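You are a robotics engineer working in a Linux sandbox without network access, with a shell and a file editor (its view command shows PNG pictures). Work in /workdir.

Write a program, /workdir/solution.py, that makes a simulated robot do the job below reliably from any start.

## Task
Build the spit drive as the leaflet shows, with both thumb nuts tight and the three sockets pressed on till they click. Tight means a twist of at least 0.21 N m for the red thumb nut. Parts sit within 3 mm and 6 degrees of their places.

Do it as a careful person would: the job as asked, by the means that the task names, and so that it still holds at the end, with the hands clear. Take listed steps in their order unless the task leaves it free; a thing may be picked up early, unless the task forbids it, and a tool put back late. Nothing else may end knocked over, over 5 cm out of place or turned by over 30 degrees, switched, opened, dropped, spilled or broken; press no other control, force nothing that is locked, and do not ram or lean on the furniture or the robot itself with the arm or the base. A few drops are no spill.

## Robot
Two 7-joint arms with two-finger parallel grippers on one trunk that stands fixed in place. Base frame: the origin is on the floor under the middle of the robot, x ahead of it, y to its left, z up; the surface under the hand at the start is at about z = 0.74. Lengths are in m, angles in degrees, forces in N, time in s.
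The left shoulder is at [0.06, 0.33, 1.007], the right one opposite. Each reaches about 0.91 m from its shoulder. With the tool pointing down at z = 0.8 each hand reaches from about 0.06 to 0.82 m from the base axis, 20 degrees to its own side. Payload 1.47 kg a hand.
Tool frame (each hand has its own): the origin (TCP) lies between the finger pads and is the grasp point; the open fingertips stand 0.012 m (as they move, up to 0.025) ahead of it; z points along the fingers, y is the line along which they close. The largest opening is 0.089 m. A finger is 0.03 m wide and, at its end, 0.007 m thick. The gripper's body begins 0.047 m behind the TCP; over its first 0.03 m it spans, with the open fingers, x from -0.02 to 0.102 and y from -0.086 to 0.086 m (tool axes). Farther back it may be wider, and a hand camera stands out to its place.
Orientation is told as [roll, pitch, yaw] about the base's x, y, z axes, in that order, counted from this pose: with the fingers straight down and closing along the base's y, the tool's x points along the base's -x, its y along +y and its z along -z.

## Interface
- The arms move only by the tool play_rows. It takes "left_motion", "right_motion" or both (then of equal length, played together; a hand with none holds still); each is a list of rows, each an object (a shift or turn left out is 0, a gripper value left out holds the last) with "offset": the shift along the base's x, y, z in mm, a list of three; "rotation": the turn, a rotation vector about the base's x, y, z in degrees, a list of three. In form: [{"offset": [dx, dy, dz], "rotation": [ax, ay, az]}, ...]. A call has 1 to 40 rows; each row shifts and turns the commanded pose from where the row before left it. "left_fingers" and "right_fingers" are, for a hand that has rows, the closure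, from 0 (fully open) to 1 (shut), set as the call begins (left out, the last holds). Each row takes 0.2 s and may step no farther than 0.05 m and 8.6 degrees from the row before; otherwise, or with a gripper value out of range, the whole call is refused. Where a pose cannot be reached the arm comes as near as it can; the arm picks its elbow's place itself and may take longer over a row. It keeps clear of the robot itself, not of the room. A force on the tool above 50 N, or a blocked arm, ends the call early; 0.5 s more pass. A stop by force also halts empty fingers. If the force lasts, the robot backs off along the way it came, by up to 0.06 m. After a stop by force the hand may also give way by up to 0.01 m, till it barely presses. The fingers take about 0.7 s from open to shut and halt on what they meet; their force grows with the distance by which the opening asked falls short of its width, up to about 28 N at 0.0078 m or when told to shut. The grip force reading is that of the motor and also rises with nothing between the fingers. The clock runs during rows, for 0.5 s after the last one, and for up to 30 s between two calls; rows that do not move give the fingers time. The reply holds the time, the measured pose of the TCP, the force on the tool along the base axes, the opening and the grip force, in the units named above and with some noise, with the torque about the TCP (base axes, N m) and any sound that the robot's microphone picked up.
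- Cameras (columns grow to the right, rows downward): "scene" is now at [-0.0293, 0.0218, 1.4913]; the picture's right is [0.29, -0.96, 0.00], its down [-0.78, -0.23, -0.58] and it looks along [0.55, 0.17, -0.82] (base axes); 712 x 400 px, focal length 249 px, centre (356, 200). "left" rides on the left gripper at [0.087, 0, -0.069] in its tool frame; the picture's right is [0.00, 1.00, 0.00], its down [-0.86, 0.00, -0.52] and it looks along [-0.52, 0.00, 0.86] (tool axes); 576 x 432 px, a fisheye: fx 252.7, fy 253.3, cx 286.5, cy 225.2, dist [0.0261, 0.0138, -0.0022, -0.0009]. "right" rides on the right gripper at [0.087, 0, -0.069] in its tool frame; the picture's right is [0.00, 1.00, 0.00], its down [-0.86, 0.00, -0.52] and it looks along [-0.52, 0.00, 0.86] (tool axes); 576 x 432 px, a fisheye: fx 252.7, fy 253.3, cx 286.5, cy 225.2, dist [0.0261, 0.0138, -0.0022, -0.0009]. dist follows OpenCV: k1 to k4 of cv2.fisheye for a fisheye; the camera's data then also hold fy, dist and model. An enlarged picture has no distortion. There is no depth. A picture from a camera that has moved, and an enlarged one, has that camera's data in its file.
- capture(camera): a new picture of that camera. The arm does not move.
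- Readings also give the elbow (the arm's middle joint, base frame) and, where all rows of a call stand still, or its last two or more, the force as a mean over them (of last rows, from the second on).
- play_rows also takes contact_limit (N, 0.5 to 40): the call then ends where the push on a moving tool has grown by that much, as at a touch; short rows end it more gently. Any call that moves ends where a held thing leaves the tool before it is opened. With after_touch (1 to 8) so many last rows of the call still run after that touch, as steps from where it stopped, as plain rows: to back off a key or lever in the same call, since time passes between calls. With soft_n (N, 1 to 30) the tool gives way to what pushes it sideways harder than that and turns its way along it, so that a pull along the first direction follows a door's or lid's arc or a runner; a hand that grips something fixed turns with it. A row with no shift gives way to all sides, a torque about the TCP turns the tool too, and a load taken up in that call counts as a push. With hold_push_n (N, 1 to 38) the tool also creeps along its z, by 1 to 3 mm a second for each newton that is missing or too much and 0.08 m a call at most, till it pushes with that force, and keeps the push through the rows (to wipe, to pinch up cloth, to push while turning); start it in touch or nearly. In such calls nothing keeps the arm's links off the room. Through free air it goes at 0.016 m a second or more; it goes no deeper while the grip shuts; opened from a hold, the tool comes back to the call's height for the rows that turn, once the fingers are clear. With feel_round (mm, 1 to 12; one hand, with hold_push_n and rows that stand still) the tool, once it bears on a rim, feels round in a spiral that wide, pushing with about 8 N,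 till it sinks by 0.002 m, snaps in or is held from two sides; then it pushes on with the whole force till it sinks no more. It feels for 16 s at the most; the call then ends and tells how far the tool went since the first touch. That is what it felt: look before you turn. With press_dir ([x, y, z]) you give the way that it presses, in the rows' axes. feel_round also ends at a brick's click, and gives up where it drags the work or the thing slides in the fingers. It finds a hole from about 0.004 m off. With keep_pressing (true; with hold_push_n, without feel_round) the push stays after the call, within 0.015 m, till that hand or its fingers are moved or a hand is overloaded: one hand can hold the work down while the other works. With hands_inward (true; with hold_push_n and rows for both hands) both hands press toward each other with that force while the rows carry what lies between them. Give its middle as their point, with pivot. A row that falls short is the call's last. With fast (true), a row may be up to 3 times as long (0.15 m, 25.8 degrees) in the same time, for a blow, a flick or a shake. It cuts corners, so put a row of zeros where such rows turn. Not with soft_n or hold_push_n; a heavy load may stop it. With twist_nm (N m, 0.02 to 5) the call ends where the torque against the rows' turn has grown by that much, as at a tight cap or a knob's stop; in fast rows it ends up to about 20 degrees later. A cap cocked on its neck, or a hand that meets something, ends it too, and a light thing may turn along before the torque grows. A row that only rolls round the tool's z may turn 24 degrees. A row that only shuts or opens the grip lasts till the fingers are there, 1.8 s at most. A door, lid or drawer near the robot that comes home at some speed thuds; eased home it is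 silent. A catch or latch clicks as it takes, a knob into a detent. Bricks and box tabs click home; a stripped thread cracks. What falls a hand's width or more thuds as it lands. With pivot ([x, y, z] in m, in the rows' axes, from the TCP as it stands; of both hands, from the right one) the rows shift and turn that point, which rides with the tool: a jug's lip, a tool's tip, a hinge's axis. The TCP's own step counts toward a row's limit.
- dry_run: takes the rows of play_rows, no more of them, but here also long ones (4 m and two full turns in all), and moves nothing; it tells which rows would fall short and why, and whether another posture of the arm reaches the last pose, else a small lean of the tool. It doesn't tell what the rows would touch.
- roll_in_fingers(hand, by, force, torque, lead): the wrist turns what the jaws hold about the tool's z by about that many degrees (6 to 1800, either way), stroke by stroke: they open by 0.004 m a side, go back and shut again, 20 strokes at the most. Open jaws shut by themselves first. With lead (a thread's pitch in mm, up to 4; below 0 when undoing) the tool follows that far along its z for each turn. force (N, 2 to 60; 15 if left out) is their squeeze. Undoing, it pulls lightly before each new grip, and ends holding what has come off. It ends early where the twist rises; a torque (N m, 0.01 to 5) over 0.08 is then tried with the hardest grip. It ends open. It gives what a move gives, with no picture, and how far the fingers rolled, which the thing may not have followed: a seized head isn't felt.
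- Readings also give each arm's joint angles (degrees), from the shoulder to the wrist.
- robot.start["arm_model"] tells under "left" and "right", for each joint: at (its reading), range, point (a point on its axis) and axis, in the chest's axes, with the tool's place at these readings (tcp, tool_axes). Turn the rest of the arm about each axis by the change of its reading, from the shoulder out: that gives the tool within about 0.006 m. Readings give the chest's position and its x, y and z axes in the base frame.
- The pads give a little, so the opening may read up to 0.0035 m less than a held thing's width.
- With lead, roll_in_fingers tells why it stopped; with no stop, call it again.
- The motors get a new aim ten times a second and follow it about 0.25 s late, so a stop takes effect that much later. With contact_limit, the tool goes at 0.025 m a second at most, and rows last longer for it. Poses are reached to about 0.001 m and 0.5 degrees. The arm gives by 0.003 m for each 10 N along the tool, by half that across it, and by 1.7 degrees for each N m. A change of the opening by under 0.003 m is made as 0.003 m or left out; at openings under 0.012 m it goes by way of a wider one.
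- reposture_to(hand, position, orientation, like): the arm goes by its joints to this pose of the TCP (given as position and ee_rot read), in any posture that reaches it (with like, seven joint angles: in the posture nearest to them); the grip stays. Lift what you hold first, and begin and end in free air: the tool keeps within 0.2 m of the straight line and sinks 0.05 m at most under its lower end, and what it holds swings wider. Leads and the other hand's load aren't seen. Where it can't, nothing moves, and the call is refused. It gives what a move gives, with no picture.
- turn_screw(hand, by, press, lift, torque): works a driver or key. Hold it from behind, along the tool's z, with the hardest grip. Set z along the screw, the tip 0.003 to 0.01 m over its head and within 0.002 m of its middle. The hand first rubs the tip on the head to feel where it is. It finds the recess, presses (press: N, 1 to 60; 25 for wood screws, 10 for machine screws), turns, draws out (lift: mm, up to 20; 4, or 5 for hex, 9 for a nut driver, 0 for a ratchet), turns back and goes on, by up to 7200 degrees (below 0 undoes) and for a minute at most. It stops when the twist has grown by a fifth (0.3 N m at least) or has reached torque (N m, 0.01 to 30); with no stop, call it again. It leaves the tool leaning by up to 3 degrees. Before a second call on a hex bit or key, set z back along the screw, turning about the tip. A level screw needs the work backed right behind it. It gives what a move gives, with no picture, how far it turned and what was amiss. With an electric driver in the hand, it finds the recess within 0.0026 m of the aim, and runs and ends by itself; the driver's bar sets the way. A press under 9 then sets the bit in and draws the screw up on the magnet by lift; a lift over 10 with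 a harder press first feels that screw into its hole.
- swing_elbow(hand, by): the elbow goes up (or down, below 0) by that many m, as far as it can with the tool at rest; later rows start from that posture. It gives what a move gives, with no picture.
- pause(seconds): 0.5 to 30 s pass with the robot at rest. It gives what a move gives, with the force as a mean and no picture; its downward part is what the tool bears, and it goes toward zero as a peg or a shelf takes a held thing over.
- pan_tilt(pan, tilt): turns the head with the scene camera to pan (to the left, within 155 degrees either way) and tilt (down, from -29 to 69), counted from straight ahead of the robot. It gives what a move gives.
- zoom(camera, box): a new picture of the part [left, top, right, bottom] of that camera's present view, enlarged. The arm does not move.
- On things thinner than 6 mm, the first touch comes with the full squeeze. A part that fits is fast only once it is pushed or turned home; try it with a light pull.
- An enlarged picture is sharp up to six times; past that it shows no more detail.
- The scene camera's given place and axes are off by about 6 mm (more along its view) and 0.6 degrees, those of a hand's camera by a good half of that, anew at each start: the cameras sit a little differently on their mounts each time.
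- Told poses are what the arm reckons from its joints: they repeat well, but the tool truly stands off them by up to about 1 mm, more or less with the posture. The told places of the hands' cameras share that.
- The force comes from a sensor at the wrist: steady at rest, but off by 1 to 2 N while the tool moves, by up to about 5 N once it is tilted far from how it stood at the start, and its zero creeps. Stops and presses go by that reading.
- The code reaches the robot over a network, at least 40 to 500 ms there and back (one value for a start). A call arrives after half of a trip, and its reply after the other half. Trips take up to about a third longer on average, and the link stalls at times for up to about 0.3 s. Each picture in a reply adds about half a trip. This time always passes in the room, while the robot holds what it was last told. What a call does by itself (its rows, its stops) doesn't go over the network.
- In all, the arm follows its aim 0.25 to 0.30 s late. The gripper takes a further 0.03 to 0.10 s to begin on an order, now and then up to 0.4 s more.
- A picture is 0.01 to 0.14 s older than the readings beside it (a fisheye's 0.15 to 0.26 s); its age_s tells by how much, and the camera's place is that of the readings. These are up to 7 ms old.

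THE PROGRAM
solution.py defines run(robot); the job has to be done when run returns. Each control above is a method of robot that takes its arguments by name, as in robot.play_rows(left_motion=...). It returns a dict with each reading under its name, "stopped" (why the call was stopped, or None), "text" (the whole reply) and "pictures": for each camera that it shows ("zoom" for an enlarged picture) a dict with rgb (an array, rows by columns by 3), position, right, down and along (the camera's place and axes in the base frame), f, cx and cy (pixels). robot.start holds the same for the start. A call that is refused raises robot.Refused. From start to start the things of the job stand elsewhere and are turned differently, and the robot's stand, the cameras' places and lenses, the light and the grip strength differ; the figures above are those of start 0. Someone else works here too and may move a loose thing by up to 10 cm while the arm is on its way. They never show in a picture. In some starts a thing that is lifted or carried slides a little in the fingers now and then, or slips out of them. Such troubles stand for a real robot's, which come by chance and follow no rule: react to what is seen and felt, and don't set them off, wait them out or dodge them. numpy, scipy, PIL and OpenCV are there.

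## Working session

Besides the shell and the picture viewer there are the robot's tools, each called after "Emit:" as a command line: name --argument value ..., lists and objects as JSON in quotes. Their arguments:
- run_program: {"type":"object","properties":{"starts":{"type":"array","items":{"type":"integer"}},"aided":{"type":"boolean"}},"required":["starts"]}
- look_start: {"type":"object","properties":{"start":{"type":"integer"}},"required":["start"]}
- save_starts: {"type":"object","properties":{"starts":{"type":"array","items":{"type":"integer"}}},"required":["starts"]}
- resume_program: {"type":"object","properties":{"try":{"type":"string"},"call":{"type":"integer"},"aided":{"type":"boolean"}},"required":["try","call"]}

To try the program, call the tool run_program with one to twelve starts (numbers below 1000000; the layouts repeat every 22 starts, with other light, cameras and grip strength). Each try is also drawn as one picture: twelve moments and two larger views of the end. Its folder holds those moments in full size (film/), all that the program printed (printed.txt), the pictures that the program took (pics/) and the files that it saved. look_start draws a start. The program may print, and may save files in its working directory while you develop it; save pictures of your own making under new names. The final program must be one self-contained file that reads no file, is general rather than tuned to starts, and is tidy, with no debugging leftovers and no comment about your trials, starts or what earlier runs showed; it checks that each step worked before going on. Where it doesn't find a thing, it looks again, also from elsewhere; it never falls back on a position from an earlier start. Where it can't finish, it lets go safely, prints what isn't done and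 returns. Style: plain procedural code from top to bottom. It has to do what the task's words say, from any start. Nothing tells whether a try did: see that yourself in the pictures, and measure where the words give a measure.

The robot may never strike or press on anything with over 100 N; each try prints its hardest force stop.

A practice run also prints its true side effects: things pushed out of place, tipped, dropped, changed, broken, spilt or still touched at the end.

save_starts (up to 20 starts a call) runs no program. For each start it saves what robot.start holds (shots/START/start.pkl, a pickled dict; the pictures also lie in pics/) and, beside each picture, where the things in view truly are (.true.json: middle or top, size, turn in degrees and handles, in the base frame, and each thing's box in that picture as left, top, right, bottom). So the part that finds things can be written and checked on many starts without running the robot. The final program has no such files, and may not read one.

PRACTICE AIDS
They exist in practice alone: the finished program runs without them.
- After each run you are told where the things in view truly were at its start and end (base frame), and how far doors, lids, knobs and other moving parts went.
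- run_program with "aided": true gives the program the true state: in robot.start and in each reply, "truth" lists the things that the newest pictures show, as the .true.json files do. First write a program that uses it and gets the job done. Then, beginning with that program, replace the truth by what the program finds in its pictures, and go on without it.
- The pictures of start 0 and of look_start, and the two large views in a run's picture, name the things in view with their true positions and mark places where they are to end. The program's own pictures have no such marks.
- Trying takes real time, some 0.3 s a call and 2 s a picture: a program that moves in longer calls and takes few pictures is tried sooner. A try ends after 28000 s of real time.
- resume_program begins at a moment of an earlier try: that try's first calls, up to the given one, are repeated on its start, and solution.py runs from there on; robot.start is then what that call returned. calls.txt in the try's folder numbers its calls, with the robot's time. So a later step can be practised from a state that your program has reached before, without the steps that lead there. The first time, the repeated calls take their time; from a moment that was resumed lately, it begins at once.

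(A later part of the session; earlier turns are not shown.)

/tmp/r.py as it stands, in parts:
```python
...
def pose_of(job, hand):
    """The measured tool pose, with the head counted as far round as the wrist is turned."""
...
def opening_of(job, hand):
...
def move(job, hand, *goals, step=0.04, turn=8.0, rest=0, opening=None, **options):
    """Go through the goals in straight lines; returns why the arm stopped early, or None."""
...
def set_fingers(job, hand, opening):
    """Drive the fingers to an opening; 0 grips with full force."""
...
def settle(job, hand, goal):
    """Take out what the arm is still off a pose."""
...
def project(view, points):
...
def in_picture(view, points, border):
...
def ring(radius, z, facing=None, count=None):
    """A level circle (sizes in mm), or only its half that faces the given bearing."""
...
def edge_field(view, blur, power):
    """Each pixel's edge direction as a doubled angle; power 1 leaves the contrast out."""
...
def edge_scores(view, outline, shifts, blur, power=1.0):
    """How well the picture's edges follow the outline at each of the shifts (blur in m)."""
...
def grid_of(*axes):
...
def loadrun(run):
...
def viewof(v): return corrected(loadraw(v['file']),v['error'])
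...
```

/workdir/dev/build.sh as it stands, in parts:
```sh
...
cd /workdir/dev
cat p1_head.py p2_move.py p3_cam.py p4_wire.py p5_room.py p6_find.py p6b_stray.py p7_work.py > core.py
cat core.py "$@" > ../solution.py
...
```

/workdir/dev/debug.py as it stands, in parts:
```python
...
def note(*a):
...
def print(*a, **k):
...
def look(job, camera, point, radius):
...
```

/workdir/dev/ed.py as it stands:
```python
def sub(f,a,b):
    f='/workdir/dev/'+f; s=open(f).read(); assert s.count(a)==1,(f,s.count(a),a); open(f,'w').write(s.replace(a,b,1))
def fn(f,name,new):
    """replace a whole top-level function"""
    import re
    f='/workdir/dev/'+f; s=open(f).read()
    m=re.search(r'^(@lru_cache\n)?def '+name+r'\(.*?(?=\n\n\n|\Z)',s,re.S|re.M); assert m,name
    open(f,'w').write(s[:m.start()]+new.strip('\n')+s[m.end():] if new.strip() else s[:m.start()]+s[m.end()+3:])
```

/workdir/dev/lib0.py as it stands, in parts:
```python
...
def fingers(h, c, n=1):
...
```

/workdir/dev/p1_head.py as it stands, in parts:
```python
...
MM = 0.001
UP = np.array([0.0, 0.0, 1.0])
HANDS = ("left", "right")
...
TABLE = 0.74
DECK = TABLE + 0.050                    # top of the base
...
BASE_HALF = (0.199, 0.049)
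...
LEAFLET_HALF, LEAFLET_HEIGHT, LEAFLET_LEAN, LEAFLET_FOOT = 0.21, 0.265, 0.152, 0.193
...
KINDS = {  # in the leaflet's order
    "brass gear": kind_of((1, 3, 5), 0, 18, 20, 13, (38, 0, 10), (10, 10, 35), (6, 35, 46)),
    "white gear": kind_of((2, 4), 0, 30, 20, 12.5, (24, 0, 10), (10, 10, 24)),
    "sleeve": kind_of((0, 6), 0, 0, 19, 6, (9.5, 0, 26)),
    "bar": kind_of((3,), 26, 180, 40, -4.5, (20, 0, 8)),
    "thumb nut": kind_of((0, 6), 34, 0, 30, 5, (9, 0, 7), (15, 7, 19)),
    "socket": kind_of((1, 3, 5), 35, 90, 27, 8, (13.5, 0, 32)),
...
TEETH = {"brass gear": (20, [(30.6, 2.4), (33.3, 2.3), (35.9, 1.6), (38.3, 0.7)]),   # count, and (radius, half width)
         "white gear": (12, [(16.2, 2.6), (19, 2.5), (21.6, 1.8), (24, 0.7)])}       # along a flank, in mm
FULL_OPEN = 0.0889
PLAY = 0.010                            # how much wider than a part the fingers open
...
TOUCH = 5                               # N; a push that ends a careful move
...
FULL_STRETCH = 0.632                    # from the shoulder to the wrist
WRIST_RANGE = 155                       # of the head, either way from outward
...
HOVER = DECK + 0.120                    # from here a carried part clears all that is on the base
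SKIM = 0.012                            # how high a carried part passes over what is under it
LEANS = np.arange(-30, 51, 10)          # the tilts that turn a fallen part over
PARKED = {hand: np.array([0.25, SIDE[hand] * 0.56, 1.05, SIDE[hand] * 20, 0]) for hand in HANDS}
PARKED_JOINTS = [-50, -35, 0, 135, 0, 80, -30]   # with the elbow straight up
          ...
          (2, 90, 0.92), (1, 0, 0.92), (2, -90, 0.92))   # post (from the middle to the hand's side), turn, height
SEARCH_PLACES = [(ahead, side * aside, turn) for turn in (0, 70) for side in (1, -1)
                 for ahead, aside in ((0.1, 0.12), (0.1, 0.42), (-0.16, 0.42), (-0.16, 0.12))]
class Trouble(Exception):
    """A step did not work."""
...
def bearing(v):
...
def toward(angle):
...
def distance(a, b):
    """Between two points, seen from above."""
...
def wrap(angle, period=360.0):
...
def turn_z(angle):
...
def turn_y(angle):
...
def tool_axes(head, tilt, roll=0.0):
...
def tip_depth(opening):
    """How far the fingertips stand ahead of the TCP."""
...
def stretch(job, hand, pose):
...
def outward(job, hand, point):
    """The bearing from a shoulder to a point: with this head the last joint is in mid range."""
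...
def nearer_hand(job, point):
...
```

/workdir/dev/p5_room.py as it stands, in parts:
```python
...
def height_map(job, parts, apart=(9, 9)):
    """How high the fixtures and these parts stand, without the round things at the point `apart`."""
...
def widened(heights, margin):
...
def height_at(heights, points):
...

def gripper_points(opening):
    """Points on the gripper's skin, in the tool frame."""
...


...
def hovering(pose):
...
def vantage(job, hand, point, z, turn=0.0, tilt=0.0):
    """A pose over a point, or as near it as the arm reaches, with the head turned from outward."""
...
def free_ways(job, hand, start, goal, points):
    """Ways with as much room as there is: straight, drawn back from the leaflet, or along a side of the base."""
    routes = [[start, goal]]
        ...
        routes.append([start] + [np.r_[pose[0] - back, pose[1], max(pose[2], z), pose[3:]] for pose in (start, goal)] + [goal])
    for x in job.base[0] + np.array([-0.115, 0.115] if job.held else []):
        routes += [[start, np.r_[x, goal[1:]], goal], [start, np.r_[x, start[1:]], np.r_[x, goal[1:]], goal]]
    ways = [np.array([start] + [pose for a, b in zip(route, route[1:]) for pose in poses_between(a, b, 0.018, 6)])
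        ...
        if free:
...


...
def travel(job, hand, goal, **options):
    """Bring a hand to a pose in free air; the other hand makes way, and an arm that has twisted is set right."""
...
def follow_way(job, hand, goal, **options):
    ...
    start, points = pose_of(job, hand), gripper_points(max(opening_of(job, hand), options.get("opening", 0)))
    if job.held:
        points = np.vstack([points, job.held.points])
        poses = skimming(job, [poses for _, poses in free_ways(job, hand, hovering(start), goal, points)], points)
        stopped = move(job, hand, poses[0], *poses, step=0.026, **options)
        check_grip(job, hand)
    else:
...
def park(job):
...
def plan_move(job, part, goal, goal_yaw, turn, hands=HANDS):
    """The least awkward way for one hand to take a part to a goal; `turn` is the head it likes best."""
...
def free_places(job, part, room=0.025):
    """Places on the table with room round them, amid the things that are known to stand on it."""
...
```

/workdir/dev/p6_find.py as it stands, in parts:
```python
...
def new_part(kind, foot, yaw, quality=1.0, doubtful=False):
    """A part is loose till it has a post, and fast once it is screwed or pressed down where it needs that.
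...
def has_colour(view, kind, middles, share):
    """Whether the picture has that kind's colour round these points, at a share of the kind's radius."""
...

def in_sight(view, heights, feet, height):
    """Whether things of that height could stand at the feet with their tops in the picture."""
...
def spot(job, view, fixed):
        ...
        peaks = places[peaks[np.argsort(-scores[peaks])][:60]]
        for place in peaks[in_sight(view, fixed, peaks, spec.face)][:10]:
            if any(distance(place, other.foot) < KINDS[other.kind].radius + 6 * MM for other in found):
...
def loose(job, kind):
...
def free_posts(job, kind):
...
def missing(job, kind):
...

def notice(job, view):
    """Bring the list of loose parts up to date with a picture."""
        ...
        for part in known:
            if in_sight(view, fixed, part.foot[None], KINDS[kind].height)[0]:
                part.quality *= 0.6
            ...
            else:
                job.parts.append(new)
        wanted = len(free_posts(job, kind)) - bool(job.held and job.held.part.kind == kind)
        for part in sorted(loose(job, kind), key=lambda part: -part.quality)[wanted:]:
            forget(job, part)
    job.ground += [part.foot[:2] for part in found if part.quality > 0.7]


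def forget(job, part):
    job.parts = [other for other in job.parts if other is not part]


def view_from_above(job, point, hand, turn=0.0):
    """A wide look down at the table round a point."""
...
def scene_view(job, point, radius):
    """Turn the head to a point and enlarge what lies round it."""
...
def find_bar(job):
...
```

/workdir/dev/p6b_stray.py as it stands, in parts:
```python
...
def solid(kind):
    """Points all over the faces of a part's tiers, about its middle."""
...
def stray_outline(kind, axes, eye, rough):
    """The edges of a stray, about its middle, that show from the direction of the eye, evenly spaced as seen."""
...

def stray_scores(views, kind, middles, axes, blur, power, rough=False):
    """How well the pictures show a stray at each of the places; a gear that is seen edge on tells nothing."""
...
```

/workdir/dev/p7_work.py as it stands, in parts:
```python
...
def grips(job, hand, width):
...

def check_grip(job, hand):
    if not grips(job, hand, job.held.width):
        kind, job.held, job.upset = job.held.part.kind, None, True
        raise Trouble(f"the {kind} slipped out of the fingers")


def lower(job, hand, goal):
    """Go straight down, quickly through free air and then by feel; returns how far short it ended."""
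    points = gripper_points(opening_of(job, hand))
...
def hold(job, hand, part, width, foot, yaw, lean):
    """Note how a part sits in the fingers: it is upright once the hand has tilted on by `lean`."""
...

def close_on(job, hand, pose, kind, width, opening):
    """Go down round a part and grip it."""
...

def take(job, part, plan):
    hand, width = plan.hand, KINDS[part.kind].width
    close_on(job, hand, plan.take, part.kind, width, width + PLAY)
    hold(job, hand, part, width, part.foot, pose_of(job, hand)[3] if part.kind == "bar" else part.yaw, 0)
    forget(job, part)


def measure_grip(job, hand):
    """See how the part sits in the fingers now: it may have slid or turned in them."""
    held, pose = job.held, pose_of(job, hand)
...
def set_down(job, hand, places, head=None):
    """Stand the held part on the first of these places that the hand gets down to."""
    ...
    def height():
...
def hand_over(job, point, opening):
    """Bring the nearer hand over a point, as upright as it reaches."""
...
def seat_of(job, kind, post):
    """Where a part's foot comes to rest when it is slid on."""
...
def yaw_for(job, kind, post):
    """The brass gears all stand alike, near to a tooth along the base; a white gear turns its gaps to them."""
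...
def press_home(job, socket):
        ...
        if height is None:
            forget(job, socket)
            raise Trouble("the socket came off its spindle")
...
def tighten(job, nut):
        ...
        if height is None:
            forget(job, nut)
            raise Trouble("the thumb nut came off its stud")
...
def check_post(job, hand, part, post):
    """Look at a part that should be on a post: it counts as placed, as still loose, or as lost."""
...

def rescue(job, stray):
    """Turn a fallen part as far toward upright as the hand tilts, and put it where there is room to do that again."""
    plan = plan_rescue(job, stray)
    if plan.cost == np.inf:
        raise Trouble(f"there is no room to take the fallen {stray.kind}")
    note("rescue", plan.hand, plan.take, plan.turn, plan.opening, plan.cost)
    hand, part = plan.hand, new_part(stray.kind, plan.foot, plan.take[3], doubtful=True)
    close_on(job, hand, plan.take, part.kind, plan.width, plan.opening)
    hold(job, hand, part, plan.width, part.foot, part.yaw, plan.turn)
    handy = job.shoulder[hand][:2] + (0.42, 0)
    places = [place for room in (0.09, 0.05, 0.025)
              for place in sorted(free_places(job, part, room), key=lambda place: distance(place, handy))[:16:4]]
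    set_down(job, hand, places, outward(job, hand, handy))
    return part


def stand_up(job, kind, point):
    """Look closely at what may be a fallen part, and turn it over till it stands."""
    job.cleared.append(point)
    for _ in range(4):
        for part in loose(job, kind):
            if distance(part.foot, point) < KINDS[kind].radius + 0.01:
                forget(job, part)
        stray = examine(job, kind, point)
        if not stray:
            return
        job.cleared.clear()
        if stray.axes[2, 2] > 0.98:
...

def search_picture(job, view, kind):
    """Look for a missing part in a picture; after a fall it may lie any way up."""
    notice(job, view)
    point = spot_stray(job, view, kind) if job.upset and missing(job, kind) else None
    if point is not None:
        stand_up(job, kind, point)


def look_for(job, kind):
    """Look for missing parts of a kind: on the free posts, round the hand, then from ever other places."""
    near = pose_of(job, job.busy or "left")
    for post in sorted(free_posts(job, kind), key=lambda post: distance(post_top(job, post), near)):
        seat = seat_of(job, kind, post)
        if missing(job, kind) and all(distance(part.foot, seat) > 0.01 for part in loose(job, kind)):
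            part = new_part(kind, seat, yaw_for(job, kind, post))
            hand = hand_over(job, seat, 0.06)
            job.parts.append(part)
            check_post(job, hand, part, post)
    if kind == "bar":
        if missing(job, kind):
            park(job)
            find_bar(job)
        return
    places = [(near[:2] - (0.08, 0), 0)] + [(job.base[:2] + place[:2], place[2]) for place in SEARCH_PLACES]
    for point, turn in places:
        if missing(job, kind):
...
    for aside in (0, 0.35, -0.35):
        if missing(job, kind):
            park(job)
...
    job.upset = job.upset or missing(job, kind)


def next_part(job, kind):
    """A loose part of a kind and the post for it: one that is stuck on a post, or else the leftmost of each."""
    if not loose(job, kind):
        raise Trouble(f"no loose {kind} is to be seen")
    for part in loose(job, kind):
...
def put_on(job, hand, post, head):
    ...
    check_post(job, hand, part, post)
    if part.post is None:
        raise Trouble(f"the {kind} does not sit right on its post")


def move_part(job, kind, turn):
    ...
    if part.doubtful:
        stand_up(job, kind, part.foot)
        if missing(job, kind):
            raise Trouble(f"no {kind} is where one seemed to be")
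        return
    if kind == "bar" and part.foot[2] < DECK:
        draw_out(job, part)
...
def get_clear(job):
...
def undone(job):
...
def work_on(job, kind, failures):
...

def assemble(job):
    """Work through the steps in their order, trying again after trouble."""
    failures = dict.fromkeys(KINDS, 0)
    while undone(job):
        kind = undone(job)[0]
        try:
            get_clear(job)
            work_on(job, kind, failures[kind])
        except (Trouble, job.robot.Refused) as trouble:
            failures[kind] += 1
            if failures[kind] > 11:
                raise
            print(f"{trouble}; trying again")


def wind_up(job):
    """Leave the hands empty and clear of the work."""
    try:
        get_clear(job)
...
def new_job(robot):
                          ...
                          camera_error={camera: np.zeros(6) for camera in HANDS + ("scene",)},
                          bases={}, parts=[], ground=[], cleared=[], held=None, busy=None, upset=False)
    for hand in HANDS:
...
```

View /tmp/g.png

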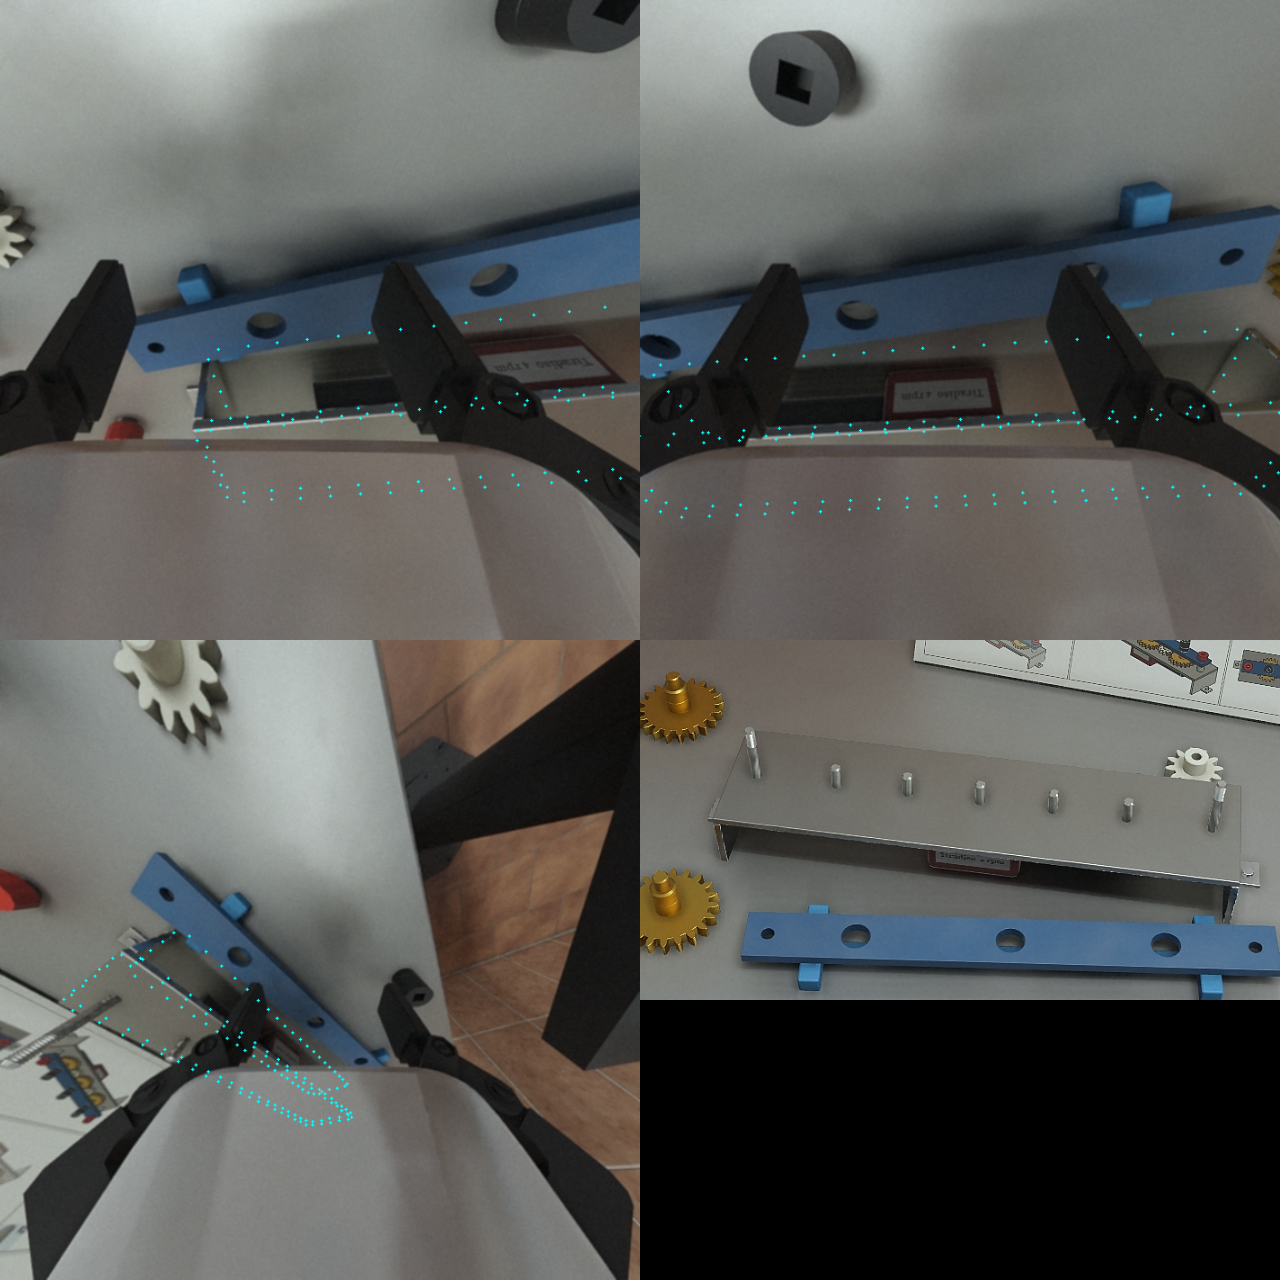

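```bash
cd /workdir/dev && cat > t_v.py <<'E'
V,S=loadrun('026'); job=SimpleNamespace(**pickle.loads(S[0])); ns=sorted(V)[-4:]
def back(n,u,v,z):
    w=viewof(V[n]); k=w.rgb.shape[1]/640; r=w.axes@np.r_[(np.array([u,v])*k-w.centre)/w.f,1]; p=w.position+r*(z-w.position[2])/r[2]
    return ((p-np.r_[job.base[:2],0])@turn_z(job.base[2]))*1000
for z in (.74,.745): print(back(ns[1],248,372,z),back(ns[1],355,365,z),back(ns[0],314,383,z+.004),back(ns[0],608,345,z))
E
./off.sh dev/t_v.py
python3 - <<'E'
from ed import *
sub('p1_head.py','(9, 0, 7), (15, 7, 19)','(7, 0, 7), (15, 7, 19)')
sub('p1_head.py','''LEANS = np.arange(-30, 51, 10)          # the tilts that turn a fallen part over
''','''LEANS = (-30, 50)                       # the tilts between which a fallen part is turned over
''')
sub('p1_head.py','''SEARCH_PLACES =''','''SIDES = ((0, 0), (130, -10), (-130, -10), (70, 0), (-70, 0), (160, -22), (-160, -22), (100, -22), (-100, -22),
         (35, -22), (-35, -22))           # turn and tilt, to look at one place from several sides
SEARCH_PLACES =''')
sub('p5_room.py','''def gripper_points(''','''def under_deck(job, points, margin=0.0):
    """Whether points are in the room between the base's legs, and clear of its gearbox and motor."""
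    along, across, z = np.moveaxis((points - np.r_[job.base[:2], 0]) @ turn_z(job.base[2]), -1, 0)
    gearbox = (abs(along) < 0.036 + margin) & (abs(across) < 0.034 + margin)
    motor = (abs(along + 0.08) < 0.05 + margin) & (abs(across) < 0.016 + margin)
    return ((abs(along) < BASE_HALF[0] - 0.005 - margin) & (abs(across) < BASE_HALF[1] + 0.004 + margin)
            & (z > TABLE) & (z < DECK - 0.005 - margin) & ~gearbox & ~motor)


def in_free_air(job, heights, points, margin=0.0):
    return (points[..., 2] > height_at(heights, points)) | under_deck(job, points, margin)


def gripper_points(''')
sub('p5_room.py','''    for x in job.base[0] + np.array([-0.115, 0.115] if job.held else []):
''','''    if job.held:
        x = job.base[0] - 0.125
''')
sub('p5_room.py',"or along a side of the base.","or along the front of the base.")
fn('p6_find.py','in_sight','''
def unhidden(job, heights, eye, points):
    """Whether nothing known is between an eye and these points."""
    rays = points[:, None] + (np.linspace(0.08, 0.9, 110) ** 2)[:, None] * (eye - points)[:, None]
    return in_free_air(job, heights, rays).all(1)


def in_sight(job, view, heights, feet, height):
    """Whether things of that height could stand at the feet with their tops in the picture."""
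    tops = feet + height * UP
    return in_picture(view, tops, 10) & unhidden(job, heights, view.position, tops) & (height_at(heights, feet) < feet[:, 2] + MM)
''')
sub('p6_find.py','in_sight(view, fixed, peaks, spec.face)','in_sight(job, view, fixed, peaks, spec.face)')
sub('p6_find.py','in_sight(view, fixed, part.foot[None]','in_sight(job, view, fixed, part.foot[None]')
sub('p6_find.py','''            else:
                job.parts.append(new)''','''            elif untried(job, new.foot):
                job.parts.append(new)''')
sub('p6_find.py','''def notice(job, view):''','''def untried(job, point):
    """Whether no close look at this place has been in vain."""
    return all(distance(point, other) > 0.02 for other in job.cleared)


def notice(job, view):''')
s=open('p6b_stray.py').read()
s=s[:s.index('def stray_scores(')]+'''def new_hunt(job, kind, views):
    return SimpleNamespace(job=job, kind=kind, views=views, heights=height_map(job, job.parts))


def stray_scores(hunt, middles, axes, blur, power, shown=None):
    """How well the pictures show a stray at each of the places; a gear that is seen edge on tells nothing.

    Rough scores are told which picture shows which place; fine ones leave out the edges that are hidden.
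    """
    scores, weights = np.zeros(len(middles)), np.full(len(middles), 0.3)
    for index, view in enumerate(hunt.views):
        eye = view.position - middles.mean(0)
        if hunt.kind in TEETH and abs(eye @ axes[:, 2]) < 0.3 * np.linalg.norm(eye):
            continue
        outline = stray_outline(hunt.kind, axes, eye, shown is not None)
        if shown is None:
            points = outline[:, :3] + middles.mean(0)
            seen = in_picture(view, points, 2) & unhidden(hunt.job, hunt.heights, view.position, points + 2 * MM * UP)
            outline, weight = outline[seen], seen.mean()
        else:
            weight = shown[index]
        if np.any(weight):
            scores, weights = scores + weight * edge_scores(view, outline, middles, blur, power), weights + weight
    return scores / weights


def stray_places(hunt, places):
    """Those of the places that have edges and the right colour and are no known part; and which picture shows which."""
    job, radius = hunt.job, KINDS[hunt.kind].radius
    across, back, _ = ((places - np.r_[job.leaflet[:2], 0]) @ turn_z(job.leaflet[2])).T
    places = places[(abs(across) > LEAFLET_HALF) | (back > -0.01)]
    shown, likely = np.zeros((2, len(hunt.views), len(places)), bool)
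    for index, view in enumerate(hunt.views):
        shown[index] = in_picture(view, places, 8)
        rays = (places - view.position) / np.linalg.norm(places - view.position, axis=1)[:, None]
        for part in (part for part in job.parts if part.kind == hunt.kind):
            off_ray = np.cross(rays, part.foot + KINDS[part.kind].waist * UP - view.position)
            shown[index] &= np.linalg.norm(off_ray, axis=1) > 1.2 * radius
        if shown[index].any():
            pixels = project(view, places[:, None] + ring(0.8 * radius / MM, 0)[:, :3]).astype(np.float32)
            edges = np.linalg.norm(cv2.remap(edge_field(view, 1, 1.0), pixels, None, cv2.INTER_NEAREST), axis=2)
            likely[index] = shown[index] & (edges.mean(1) > 0.25) & has_colour(view, hunt.kind, places, 0.5)
    places, shown, likely = places[likely.any(0)], shown[:, likely.any(0)], likely[:, likely.any(0)]
    shown &= [unhidden(job, hunt.heights, view.position, places) for view in hunt.views]
    kept = (likely & shown).sum(0) > 0.45 * shown.sum(0)
    return places[kept], shown[:, kept]


def guess_strays(hunt, centre, reach):
    """For each attitude, on top of things and under the deck, where near a point a resting part best fits the pictures."""
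    kind, guesses = hunt.kind, []
    step = 0.005 if kind == "brass gear" else 0.0025
    spots = centre[:2] + grid_of(*[np.arange(-reach, reach, step)] * 2)
    on_top, low = (np.c_[spots, z + 0.012] for z in (height_at(hunt.heights, spots), np.full(len(spots), TABLE)))
    for ground, places in ((hunt.heights, on_top), (np.minimum(hunt.heights, TABLE), low[under_deck(hunt.job, low)])):
        places, shown = stray_places(hunt, places)
        uneven = np.ptp(height_at(ground, places[:, None, :2] + solid(kind)[:, :2]), axis=1) > 3 * MM
        for lean in np.arange(0, 91 if kind == "sleeve" else 181, 22.5):
            tried = uneven | (lean in (0, 90, 180) or lean == 135 and kind in TEETH)
            for azimuth in np.linspace(0, 360, 1 + int(19 * toward(lean)[1]), endpoint=False) if tried.any() else []:
                axes = turn_z(azimuth) @ turn_y(lean)
                points, middles = solid(kind) @ axes.T, places[tried]
                middles[:, 2] = (height_at(ground, middles[:, None] + points) - points[:, 2]).max(1)
                scores = stray_scores(hunt, middles, axes, 0.7 * step - 0.5 * MM, 1.0, shown[:, tried])
                guesses.append(SimpleNamespace(middle=middles[scores.argmax()], axes=axes, quality=scores.max()))
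    return sorted(guesses, key=lambda guess: -guess.quality)


def fit_stray(hunt, guess):
    """Improve a guess in all the ways that a part can move; one picture doesn't tell its height."""
    middle, axes, spec = guess.middle, guess.axes, KINDS[hunt.kind]
    ways = grid_of((0, -1, 1), (0, -1, 1), (0, -1, 1) if len(hunt.views) > 1 else [0])
    spins = np.linspace(0, spec.period, 6 if spec.period else 1, endpoint=False)
    for step in MM * np.array([2, 2, 1.5, 1.5, 1, 1, 0.5]):
        leans = Rotation.from_rotvec(grid_of((0, -1, 1), (0, -1, 1), [0]) * 1.5 * step / (spec.radius + 0.006)).as_matrix()
        for turns in ([turn_z(spin) for spin in spins], leans):
            middles = middle + step * ways
            scores = np.array([stray_scores(hunt, middles, axes @ turn, 0.5 * step, 0.8) for turn in turns])
            i, j = np.unravel_index(scores.argmax(), scores.shape)
            middle, axes = middles[j], axes @ turns[i]
        spins = np.unique(np.array([0, -1, 1]) * spec.period * step / 0.012)
    if hunt.kind == "sleeve" and axes[2, 2] < 0:
        axes = axes @ turn_y(180)
    quality = stray_scores(hunt, middle[None], axes, 0.25 * MM, 1.0)[0]
    return SimpleNamespace(kind=hunt.kind, middle=middle, axes=axes, quality=quality)


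def spot_strays(hunt, centre, reach):
    """The places round a centre where the pictures may show a stray, the likeliest first."""
    tiles = centre[:2] + grid_of(*(np.arange(-half, half + MM, 0.05) for half in reach))
    guesses = [guess for tile in tiles for guess in guess_strays(hunt, tile, 0.025)[:1] if untried(hunt.job, guess.middle)]
    guesses = sorted(guesses, key=lambda guess: -guess.quality)[:8]
    for guess in guesses:
        guess.quality += fit_stray(hunt, guess).quality
    note("hunch", hunt.kind, *[f"{g.quality:.2f}{(g.middle * 1000).round()}" for g in sorted(guesses, key=lambda guess: -guess.quality)[:4]])
    return [guess.middle for guess in sorted(guesses, key=lambda guess: -guess.quality)
            if guess.quality > (0.25 if hunt.kind == "brass gear" else 0.7)]


def views_round(job, point, away, radius, count):
    """Pictures of a place from several of the sides that have it in sight."""
    hand, heights, views = nearer_hand(job, point), height_map(job, job.parts), []
    camera, camera_turn = job.mount[hand]
    for turn, tilt in SIDES:
        axes = tool_axes(outward(job, hand, point) + turn, tilt)
        place = point - axes @ (camera + camera_turn @ [0, -0.15 * away, away])
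        pose = vantage(job, hand, place, max(place[2], HOVER), turn, tilt)
        if len(views) < count and unhidden(job, heights, pose[:3] + axes @ camera, point[None] + 0.004 * UP)[0]:
            with suppress(Trouble):
                travel(job, hand, pose, opening=FULL_OPEN, rest=2)
                views.append(look(job, hand, point, radius))
    return views


def examine(job, kind, point):
    """Look closely at a place from three sides; returns the stray that is there, or None."""
    hunt = new_hunt(job, kind, views_round(job, point, 0.24, KINDS[kind].radius + 0.05, 3))
    strays = [fit_stray(hunt, guess) for guess in guess_strays(hunt, point, 0.03)[:10]] if len(hunt.views) > 1 else []
    stray = max(strays, key=lambda stray: stray.quality, default=None)
    note("stray", kind, len(hunt.views), *([stray.middle / MM, stray.axes[:, 2], stray.quality] if stray else [0.0]))
    if stray and stray.quality > (0.3 if kind == "brass gear" else 0.47):
        return stray
    job.cleared.append(point)
    return None


def find_stray(job, kind, views, centre, reach, tries):
    """Look closely at the likeliest places in these pictures till a stray is found."""
    for point in spot_strays(new_hunt(job, kind, views), centre, reach)[:tries] if views else []:
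        stray = untried(job, point) and examine(job, kind, point)
        if stray:
            return stray
    return None


def search_round(job, kind, point):
    """Look for a part that was lost near a point."""
    centre = np.r_[point[:2], height_at(widened(height_map(job, []), 0.01), point) + 0.012]
    centre[2] = min(centre[2], DECK + 0.05)
    return find_stray(job, kind, views_round(job, centre, 0.34, 0.17, 4), centre, (0.125, 0.125), 3)


def stray_grips(job, stray):
    """Ways to grip a stray, with their costs: best across its axis, with room to tilt it upright, or else any way."""
    spec, axis = KINDS[stray.kind], stray.axes[:, 2]
    by_hub = stray.kind in TEETH and axis[2] > 0.5
    radius, bottom, top = spec.tiers[1] if by_hub else max(spec.tiers, key=lambda tier: tier[0])
    foot, body = stray.middle - spec.waist * axis, stray.middle + solid(stray.kind) @ stray.axes.T
    contact, wide = foot + (bottom + top) / 2 * axis, widened(height_map(job, job.parts), 3 * MM)
    asides, depths = grid_of(MM * np.arange(-15, 16, 5), (0.012, 0.007, 0.004, 0.001)).T
    for head, play in grid_of(bearing(axis) + np.arange(0, 360, 15), (2 * PLAY, 0.8 * PLAY)):
        skew = abs(axis[:2] @ toward(head + 90))
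        width = 2 * radius * np.sqrt(1 - skew ** 2) + (top - bottom) * skew
        opening = min(width + play, FULL_OPEN)
        points = gripper_points(opening) + (tip_depth(width) - tip_depth(opening)) * UP
        for tilt in range(LEANS[0], 71, 10):
            axes = tool_axes(head, tilt)
            places = contact - np.c_[asides, 0 * asides, tip_depth(width) - depths] @ axes.T
            skins = places[:, None] + points @ axes.T
            free = in_free_air(job, wide, skins - 1.5 * MM * UP, 3 * MM).all(1)
            if by_hub:
                free &= ((skins - foot) @ axis).min(1) > bottom + 2 * MM
            lean = wrap(np.degrees(np.arctan2(axis[:2] @ toward(head), axis[2])), 180.1 if stray.kind == "sleeve" else 360)
            last = np.clip(tilt + lean, *LEANS) if skew < 0.27 else 0
            up = axes @ tool_axes(head, last)[2]
            for index in np.flatnonzero(free):
                lowest = min((body @ up).min(), (skins[index] @ up).min())
                cost = (abs(tilt + lean - last) + 40 * skew if skew < 0.27 else 130 + 60 * (skew < 0.96)) + 40 * (tilt > LEANS[1])
                cost += 0.15 * (abs(tilt) + abs(last)) + (
                    3 * ((body @ up).min() - lowest) + 1.5 * abs(asides[index]) - 2 * depths[index] - play) / MM
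                yield SimpleNamespace(cost=cost, take=np.r_[places[index], head, tilt], opening=opening, skew=skew,
                                      turn=last - tilt, foot=stray.middle + (lowest - stray.middle @ up) * up)


def plan_rescue(job, stray):
    """The best grip on a stray that a hand can come to, from above or else along its fingers."""
    wide, plans = widened(height_map(job, job.parts), 2 * MM), []
    for grip in stray_grips(job, stray):
        for hand in HANDS:
            out = outward(job, hand, stray.middle)
            wrist = wrap(grip.take[3] - out)
            take = np.r_[grip.take[:3], out + wrist, grip.take[4]]
            if abs(wrist) < WRIST_RANGE + 8:
                plans.append(SimpleNamespace(**{**vars(grip), "cost": grip.cost + 0.06 * abs(wrist), "take": take, "hand": hand}))
    for plan in sorted(plans, key=lambda plan: plan.cost):
        axes, points = tool_axes(*plan.take[3:]), gripper_points(plan.opening)
        if max(stretch(job, plan.hand, pose) for pose in (plan.take, hovering(plan.take))) > FULL_STRETCH:
            continue
        skin = np.vstack([plan.take[:3] + points @ axes.T, stray.middle + 4 * MM * UP + 0.8 * solid(stray.kind) @ stray.axes.T])
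        for way in (0.01 * UP, -0.09 * axes[:, 2]):
            path = skin + np.linspace(0.2, 1, 9)[:, None, None] * way
            if in_free_air(job, wide, path, 2 * MM).all() and (path[-1, :, 2] > height_at(wide, path[-1])).all():
                plan.before = plan.take + np.r_[way, 0, 0]
                return plan
    raise Trouble(f"there is no room to take the fallen {stray.kind}")


'''
open('p6b_stray.py','w').write(s)

fn('p7_work.py','check_grip','''
def check_grip(job, hand):
    if not grips(job, hand, job.held.width):
        kind, job.held, job.upset = job.held.part.kind, None, True
        job.lost[kind] = pose_of(job, hand)[:3]
        job.cleared.clear()
        raise Trouble(f"the {kind} slipped out of the fingers")
''')
fn('p7_work.py','close_on','''
def close_on(job, hand, pose, before, kind, opening):
    """Go down to the pose `before`, from there round a part, and grip it."""
    travel(job, hand, hovering(before), opening=opening)
    if lower(job, hand, before) > 2 * MM or before is not pose and move(job, hand, pose, contact_limit=TOUCH):
        move(job, hand, before)
        raise Trouble(f"something is in the fingers' way to the {kind}")
    settle(job, hand, pose)
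    set_fingers(job, hand, 0)
''')
sub('p7_work.py','''    if lower(job, hand, before) > 2 * MM or before is not pose and move(job, hand, pose, contact_limit=TOUCH):
        move(job, hand, before)
        raise Trouble(f"something is in the fingers' way to the {kind}")
''','''    blocked = lower(job, hand, before) > 2 * MM
    if not blocked and before is not pose and move(job, hand, pose, contact_limit=TOUCH):
        blocked = np.linalg.norm(pose_of(job, hand)[:3] - pose[:3]) > 3 * MM
        if blocked:
            move(job, hand, before)
    if blocked:
        raise Trouble(f"something is in the fingers' way to the {kind}")
''')
fn('p7_work.py','take','''
def take(job, part, plan):
    hand, width = plan.hand, KINDS[part.kind].width
    close_on(job, hand, plan.take, plan.take, part.kind, width + PLAY)
    if not grips(job, hand, width):
        raise Trouble(f"the fingers did not get the {part.kind}")
    hold(job, hand, part, width, part.foot, pose_of(job, hand)[3] if part.kind == "bar" else part.yaw, 0)
    forget(job, part)
''')
fn('p7_work.py','rescue','''
def rescue(job, stray):
    """Turn a stray as far toward upright as the hand tilts, and put it where there is room to do that again."""
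    plan = plan_rescue(job, stray)
    note("rescue", plan.hand, plan.take, plan.before[:3] - plan.take[:3], plan.turn, plan.opening, plan.skew, plan.cost)
    hand, part = plan.hand, new_part(stray.kind, plan.foot, plan.take[3])
    job.lost[part.kind], job.upset = stray.middle, True
    close_on(job, hand, plan.take, plan.before, part.kind, plan.opening)
    caught = opening_of(job, hand) > 0.012
    if caught:
        hold(job, hand, part, opening_of(job, hand), part.foot, part.yaw, plan.turn)
    move(job, hand, plan.before, step=0.012)
    if not caught:
        raise Trouble(f"the fingers did not get the fallen {part.kind}")
    handy = job.shoulder[hand][:2] + (0.5, 0)
    places = [place for room in (0.09, 0.05, 0.025)
              for place in sorted(free_places(job, part, room), key=lambda place: distance(place, handy))[:16:4]]
    out = outward(job, hand, handy)
    try:
        set_down(job, hand, places, out + (0 if plan.skew > 0.7 else 90 if plan.take[3] > out else -90))
    finally:
        part.doubtful = True
    forget(job, part)
    park(job)
    job.lost[part.kind] = part.foot
    return part.foot + KINDS[part.kind].waist * UP
''')
sub('p7_work.py','''    try:
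        set_down(job, hand, places, out + (0 if plan.skew > 0.7 else 90 if plan.take[3] > out else -90))
    finally:
        part.doubtful = True
''','''    set_down(job, hand, places, out + (0 if plan.skew > 0.7 else 90 if plan.take[3] > out else -90))
''')
sub('p7_work.py','new_part(stray.kind, plan.foot, plan.take[3])','new_part(stray.kind, plan.foot, plan.take[3], doubtful=True)')
fn('p7_work.py','stand_up','''
def stand_up(job, stray):
    """Turn a stray over till it stands where a hand can take it, and list it as a loose part."""
    for _ in range(5):
        if not stray:
            return
        kind, axis = stray.kind, stray.axes[:, 2]
        part = new_part(kind, stray.middle - KINDS[kind].waist * axis, bearing(stray.axes[:, 0]))
        if part.foot[2] < TABLE + 0.004:
            part.foot[2] = TABLE
        if axis[2] > 0.98 and not under_deck(job, stray.middle, -0.0) and plan_move(job, part, part.foot, part.yaw, 0).cost < 60:
            job.parts.append(part)
            return
        print(f"Standing a fallen {kind} up.")
        point = rescue(job, stray)
        stray = examine(job, kind, point) or search_round(job, kind, point)
''')
sub('p7_work.py',"not under_deck(job, stray.middle, -0.0) and","not under_deck(job, part.foot + MM * UP + ring(KINDS[kind].radius / MM, 0)[:, :3]).any() and")
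fn('p7_work.py','search_picture','''
def search_picture(job, view, kind):
    """Look for a missing part in a picture; after a fall it may lie any way up."""
    notice(job, view)
    if job.upset and missing(job, kind):
        stand_up(job, find_stray(job, kind, [view], job.base, (0.35, 0.65), 1))
''')
fn('p7_work.py','look_for','''
def look_for(job, kind):
    """Look for missing parts of a kind: on the free posts, round where one was lost, then from ever other places."""
    lost = job.lost.pop(kind, None)
    for post in free_posts(job, kind):
        seat = seat_of(job, kind, post)
        near = lost is None or distance(lost, seat) < 0.07
        if near and missing(job, kind) and all(distance(part.foot, seat) > 0.01 for part in loose(job, kind)):
            part = new_part(kind, seat, yaw_for(job, kind, post))
            hand = hand_over(job, seat, 0.06)
            job.parts.append(part)
            check_post(job, hand, part, post)
    if kind == "bar":
        if missing(job, kind):
            park(job)
            find_bar(job)
        return
    if lost is not None and missing(job, kind):
        stand_up(job, search_round(job, kind, lost))
    for ahead, aside, turn in SEARCH_PLACES:
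        if missing(job, kind):
            point = job.base[:2] + (ahead, aside)
            search_picture(job, view_from_above(job, point, nearer_hand(job, point), turn), kind)
    for aside in (0, 0.35, -0.35):
        if missing(job, kind):
            park(job)
            search_picture(job, scene_view(job, np.r_[job.base[:2] + (-0.04, aside), TABLE], 0.33), kind)
    if missing(job, kind):
        job.upset, job.searches = True, job.searches + 1
''')
sub('p7_work.py','''        stand_up(job, kind, part.foot)
        if missing(job, kind):
            raise Trouble(f"no {kind} is where one seemed to be")
        return
''','''        forget(job, part)
        stand_up(job, examine(job, kind, part.foot + KINDS[kind].waist * UP))
        if missing(job, kind):
            raise Trouble(f"no {kind} is where one seemed to be")
        return
''')
sub('p7_work.py','''        forget(job, part)
        notice(job, view)
        raise Trouble(f"the {part.kind} is not where it was")''','''        lose(job, part)
        notice(job, view)
        raise Trouble(f"the {part.kind} is not where it was")''')
sub('p7_work.py','''            forget(job, socket)''','''            lose(job, socket)''')
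sub('p7_work.py','''            forget(job, nut)''','''            lose(job, nut)''')
sub('p7_work.py','''    if part.post is None:
        raise Trouble(f"the {kind} does not sit right on its post")''','''    if part.post is None:
        job.lost[kind] = seat
        raise Trouble(f"the {kind} does not sit right on its post")''')
sub('p6_find.py','''def view_from_above(''','''def lose(job, part):
    forget(job, part)
    job.lost[part.kind] = part.foot


def view_from_above(''')
sub('p7_work.py','cleared=[], held=None','lost={}, cleared=[], searches=0, held=None')
fn('p7_work.py','assemble','''
def assemble(job):
    """Work through the steps in their order, trying again after trouble."""
    failures, troubled = dict.fromkeys(KINDS, 0), False
    while undone(job):
        kind = undone(job)[0]
        try:
            get_clear(job)
            if troubled and not grips_soon:
                park(job)
            troubled = False
            work_on(job, kind, failures[kind])
        except (Trouble, job.robot.Refused) as trouble:
            failures[kind], troubled = failures[kind] + 1, True
            if failures[kind] > 15 or job.searches > 4:
                raise
            print(f"{trouble}; trying again")
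''')
sub('p7_work.py',"if troubled and not grips_soon:","if troubled:")
E
./build.sh debug.py
```

```text
[-36.15  26.13 740.  ] [ 37.93  26.84 740.  ] [-128.45    5.57  744.  ] [ 65.67  10.32 740.  ]
[-34.66  33.57 745.  ] [ 36.75  34.25 745.  ] [-128.7    14.04  749.  ] [ 58.4   18.38 745.  ]
```

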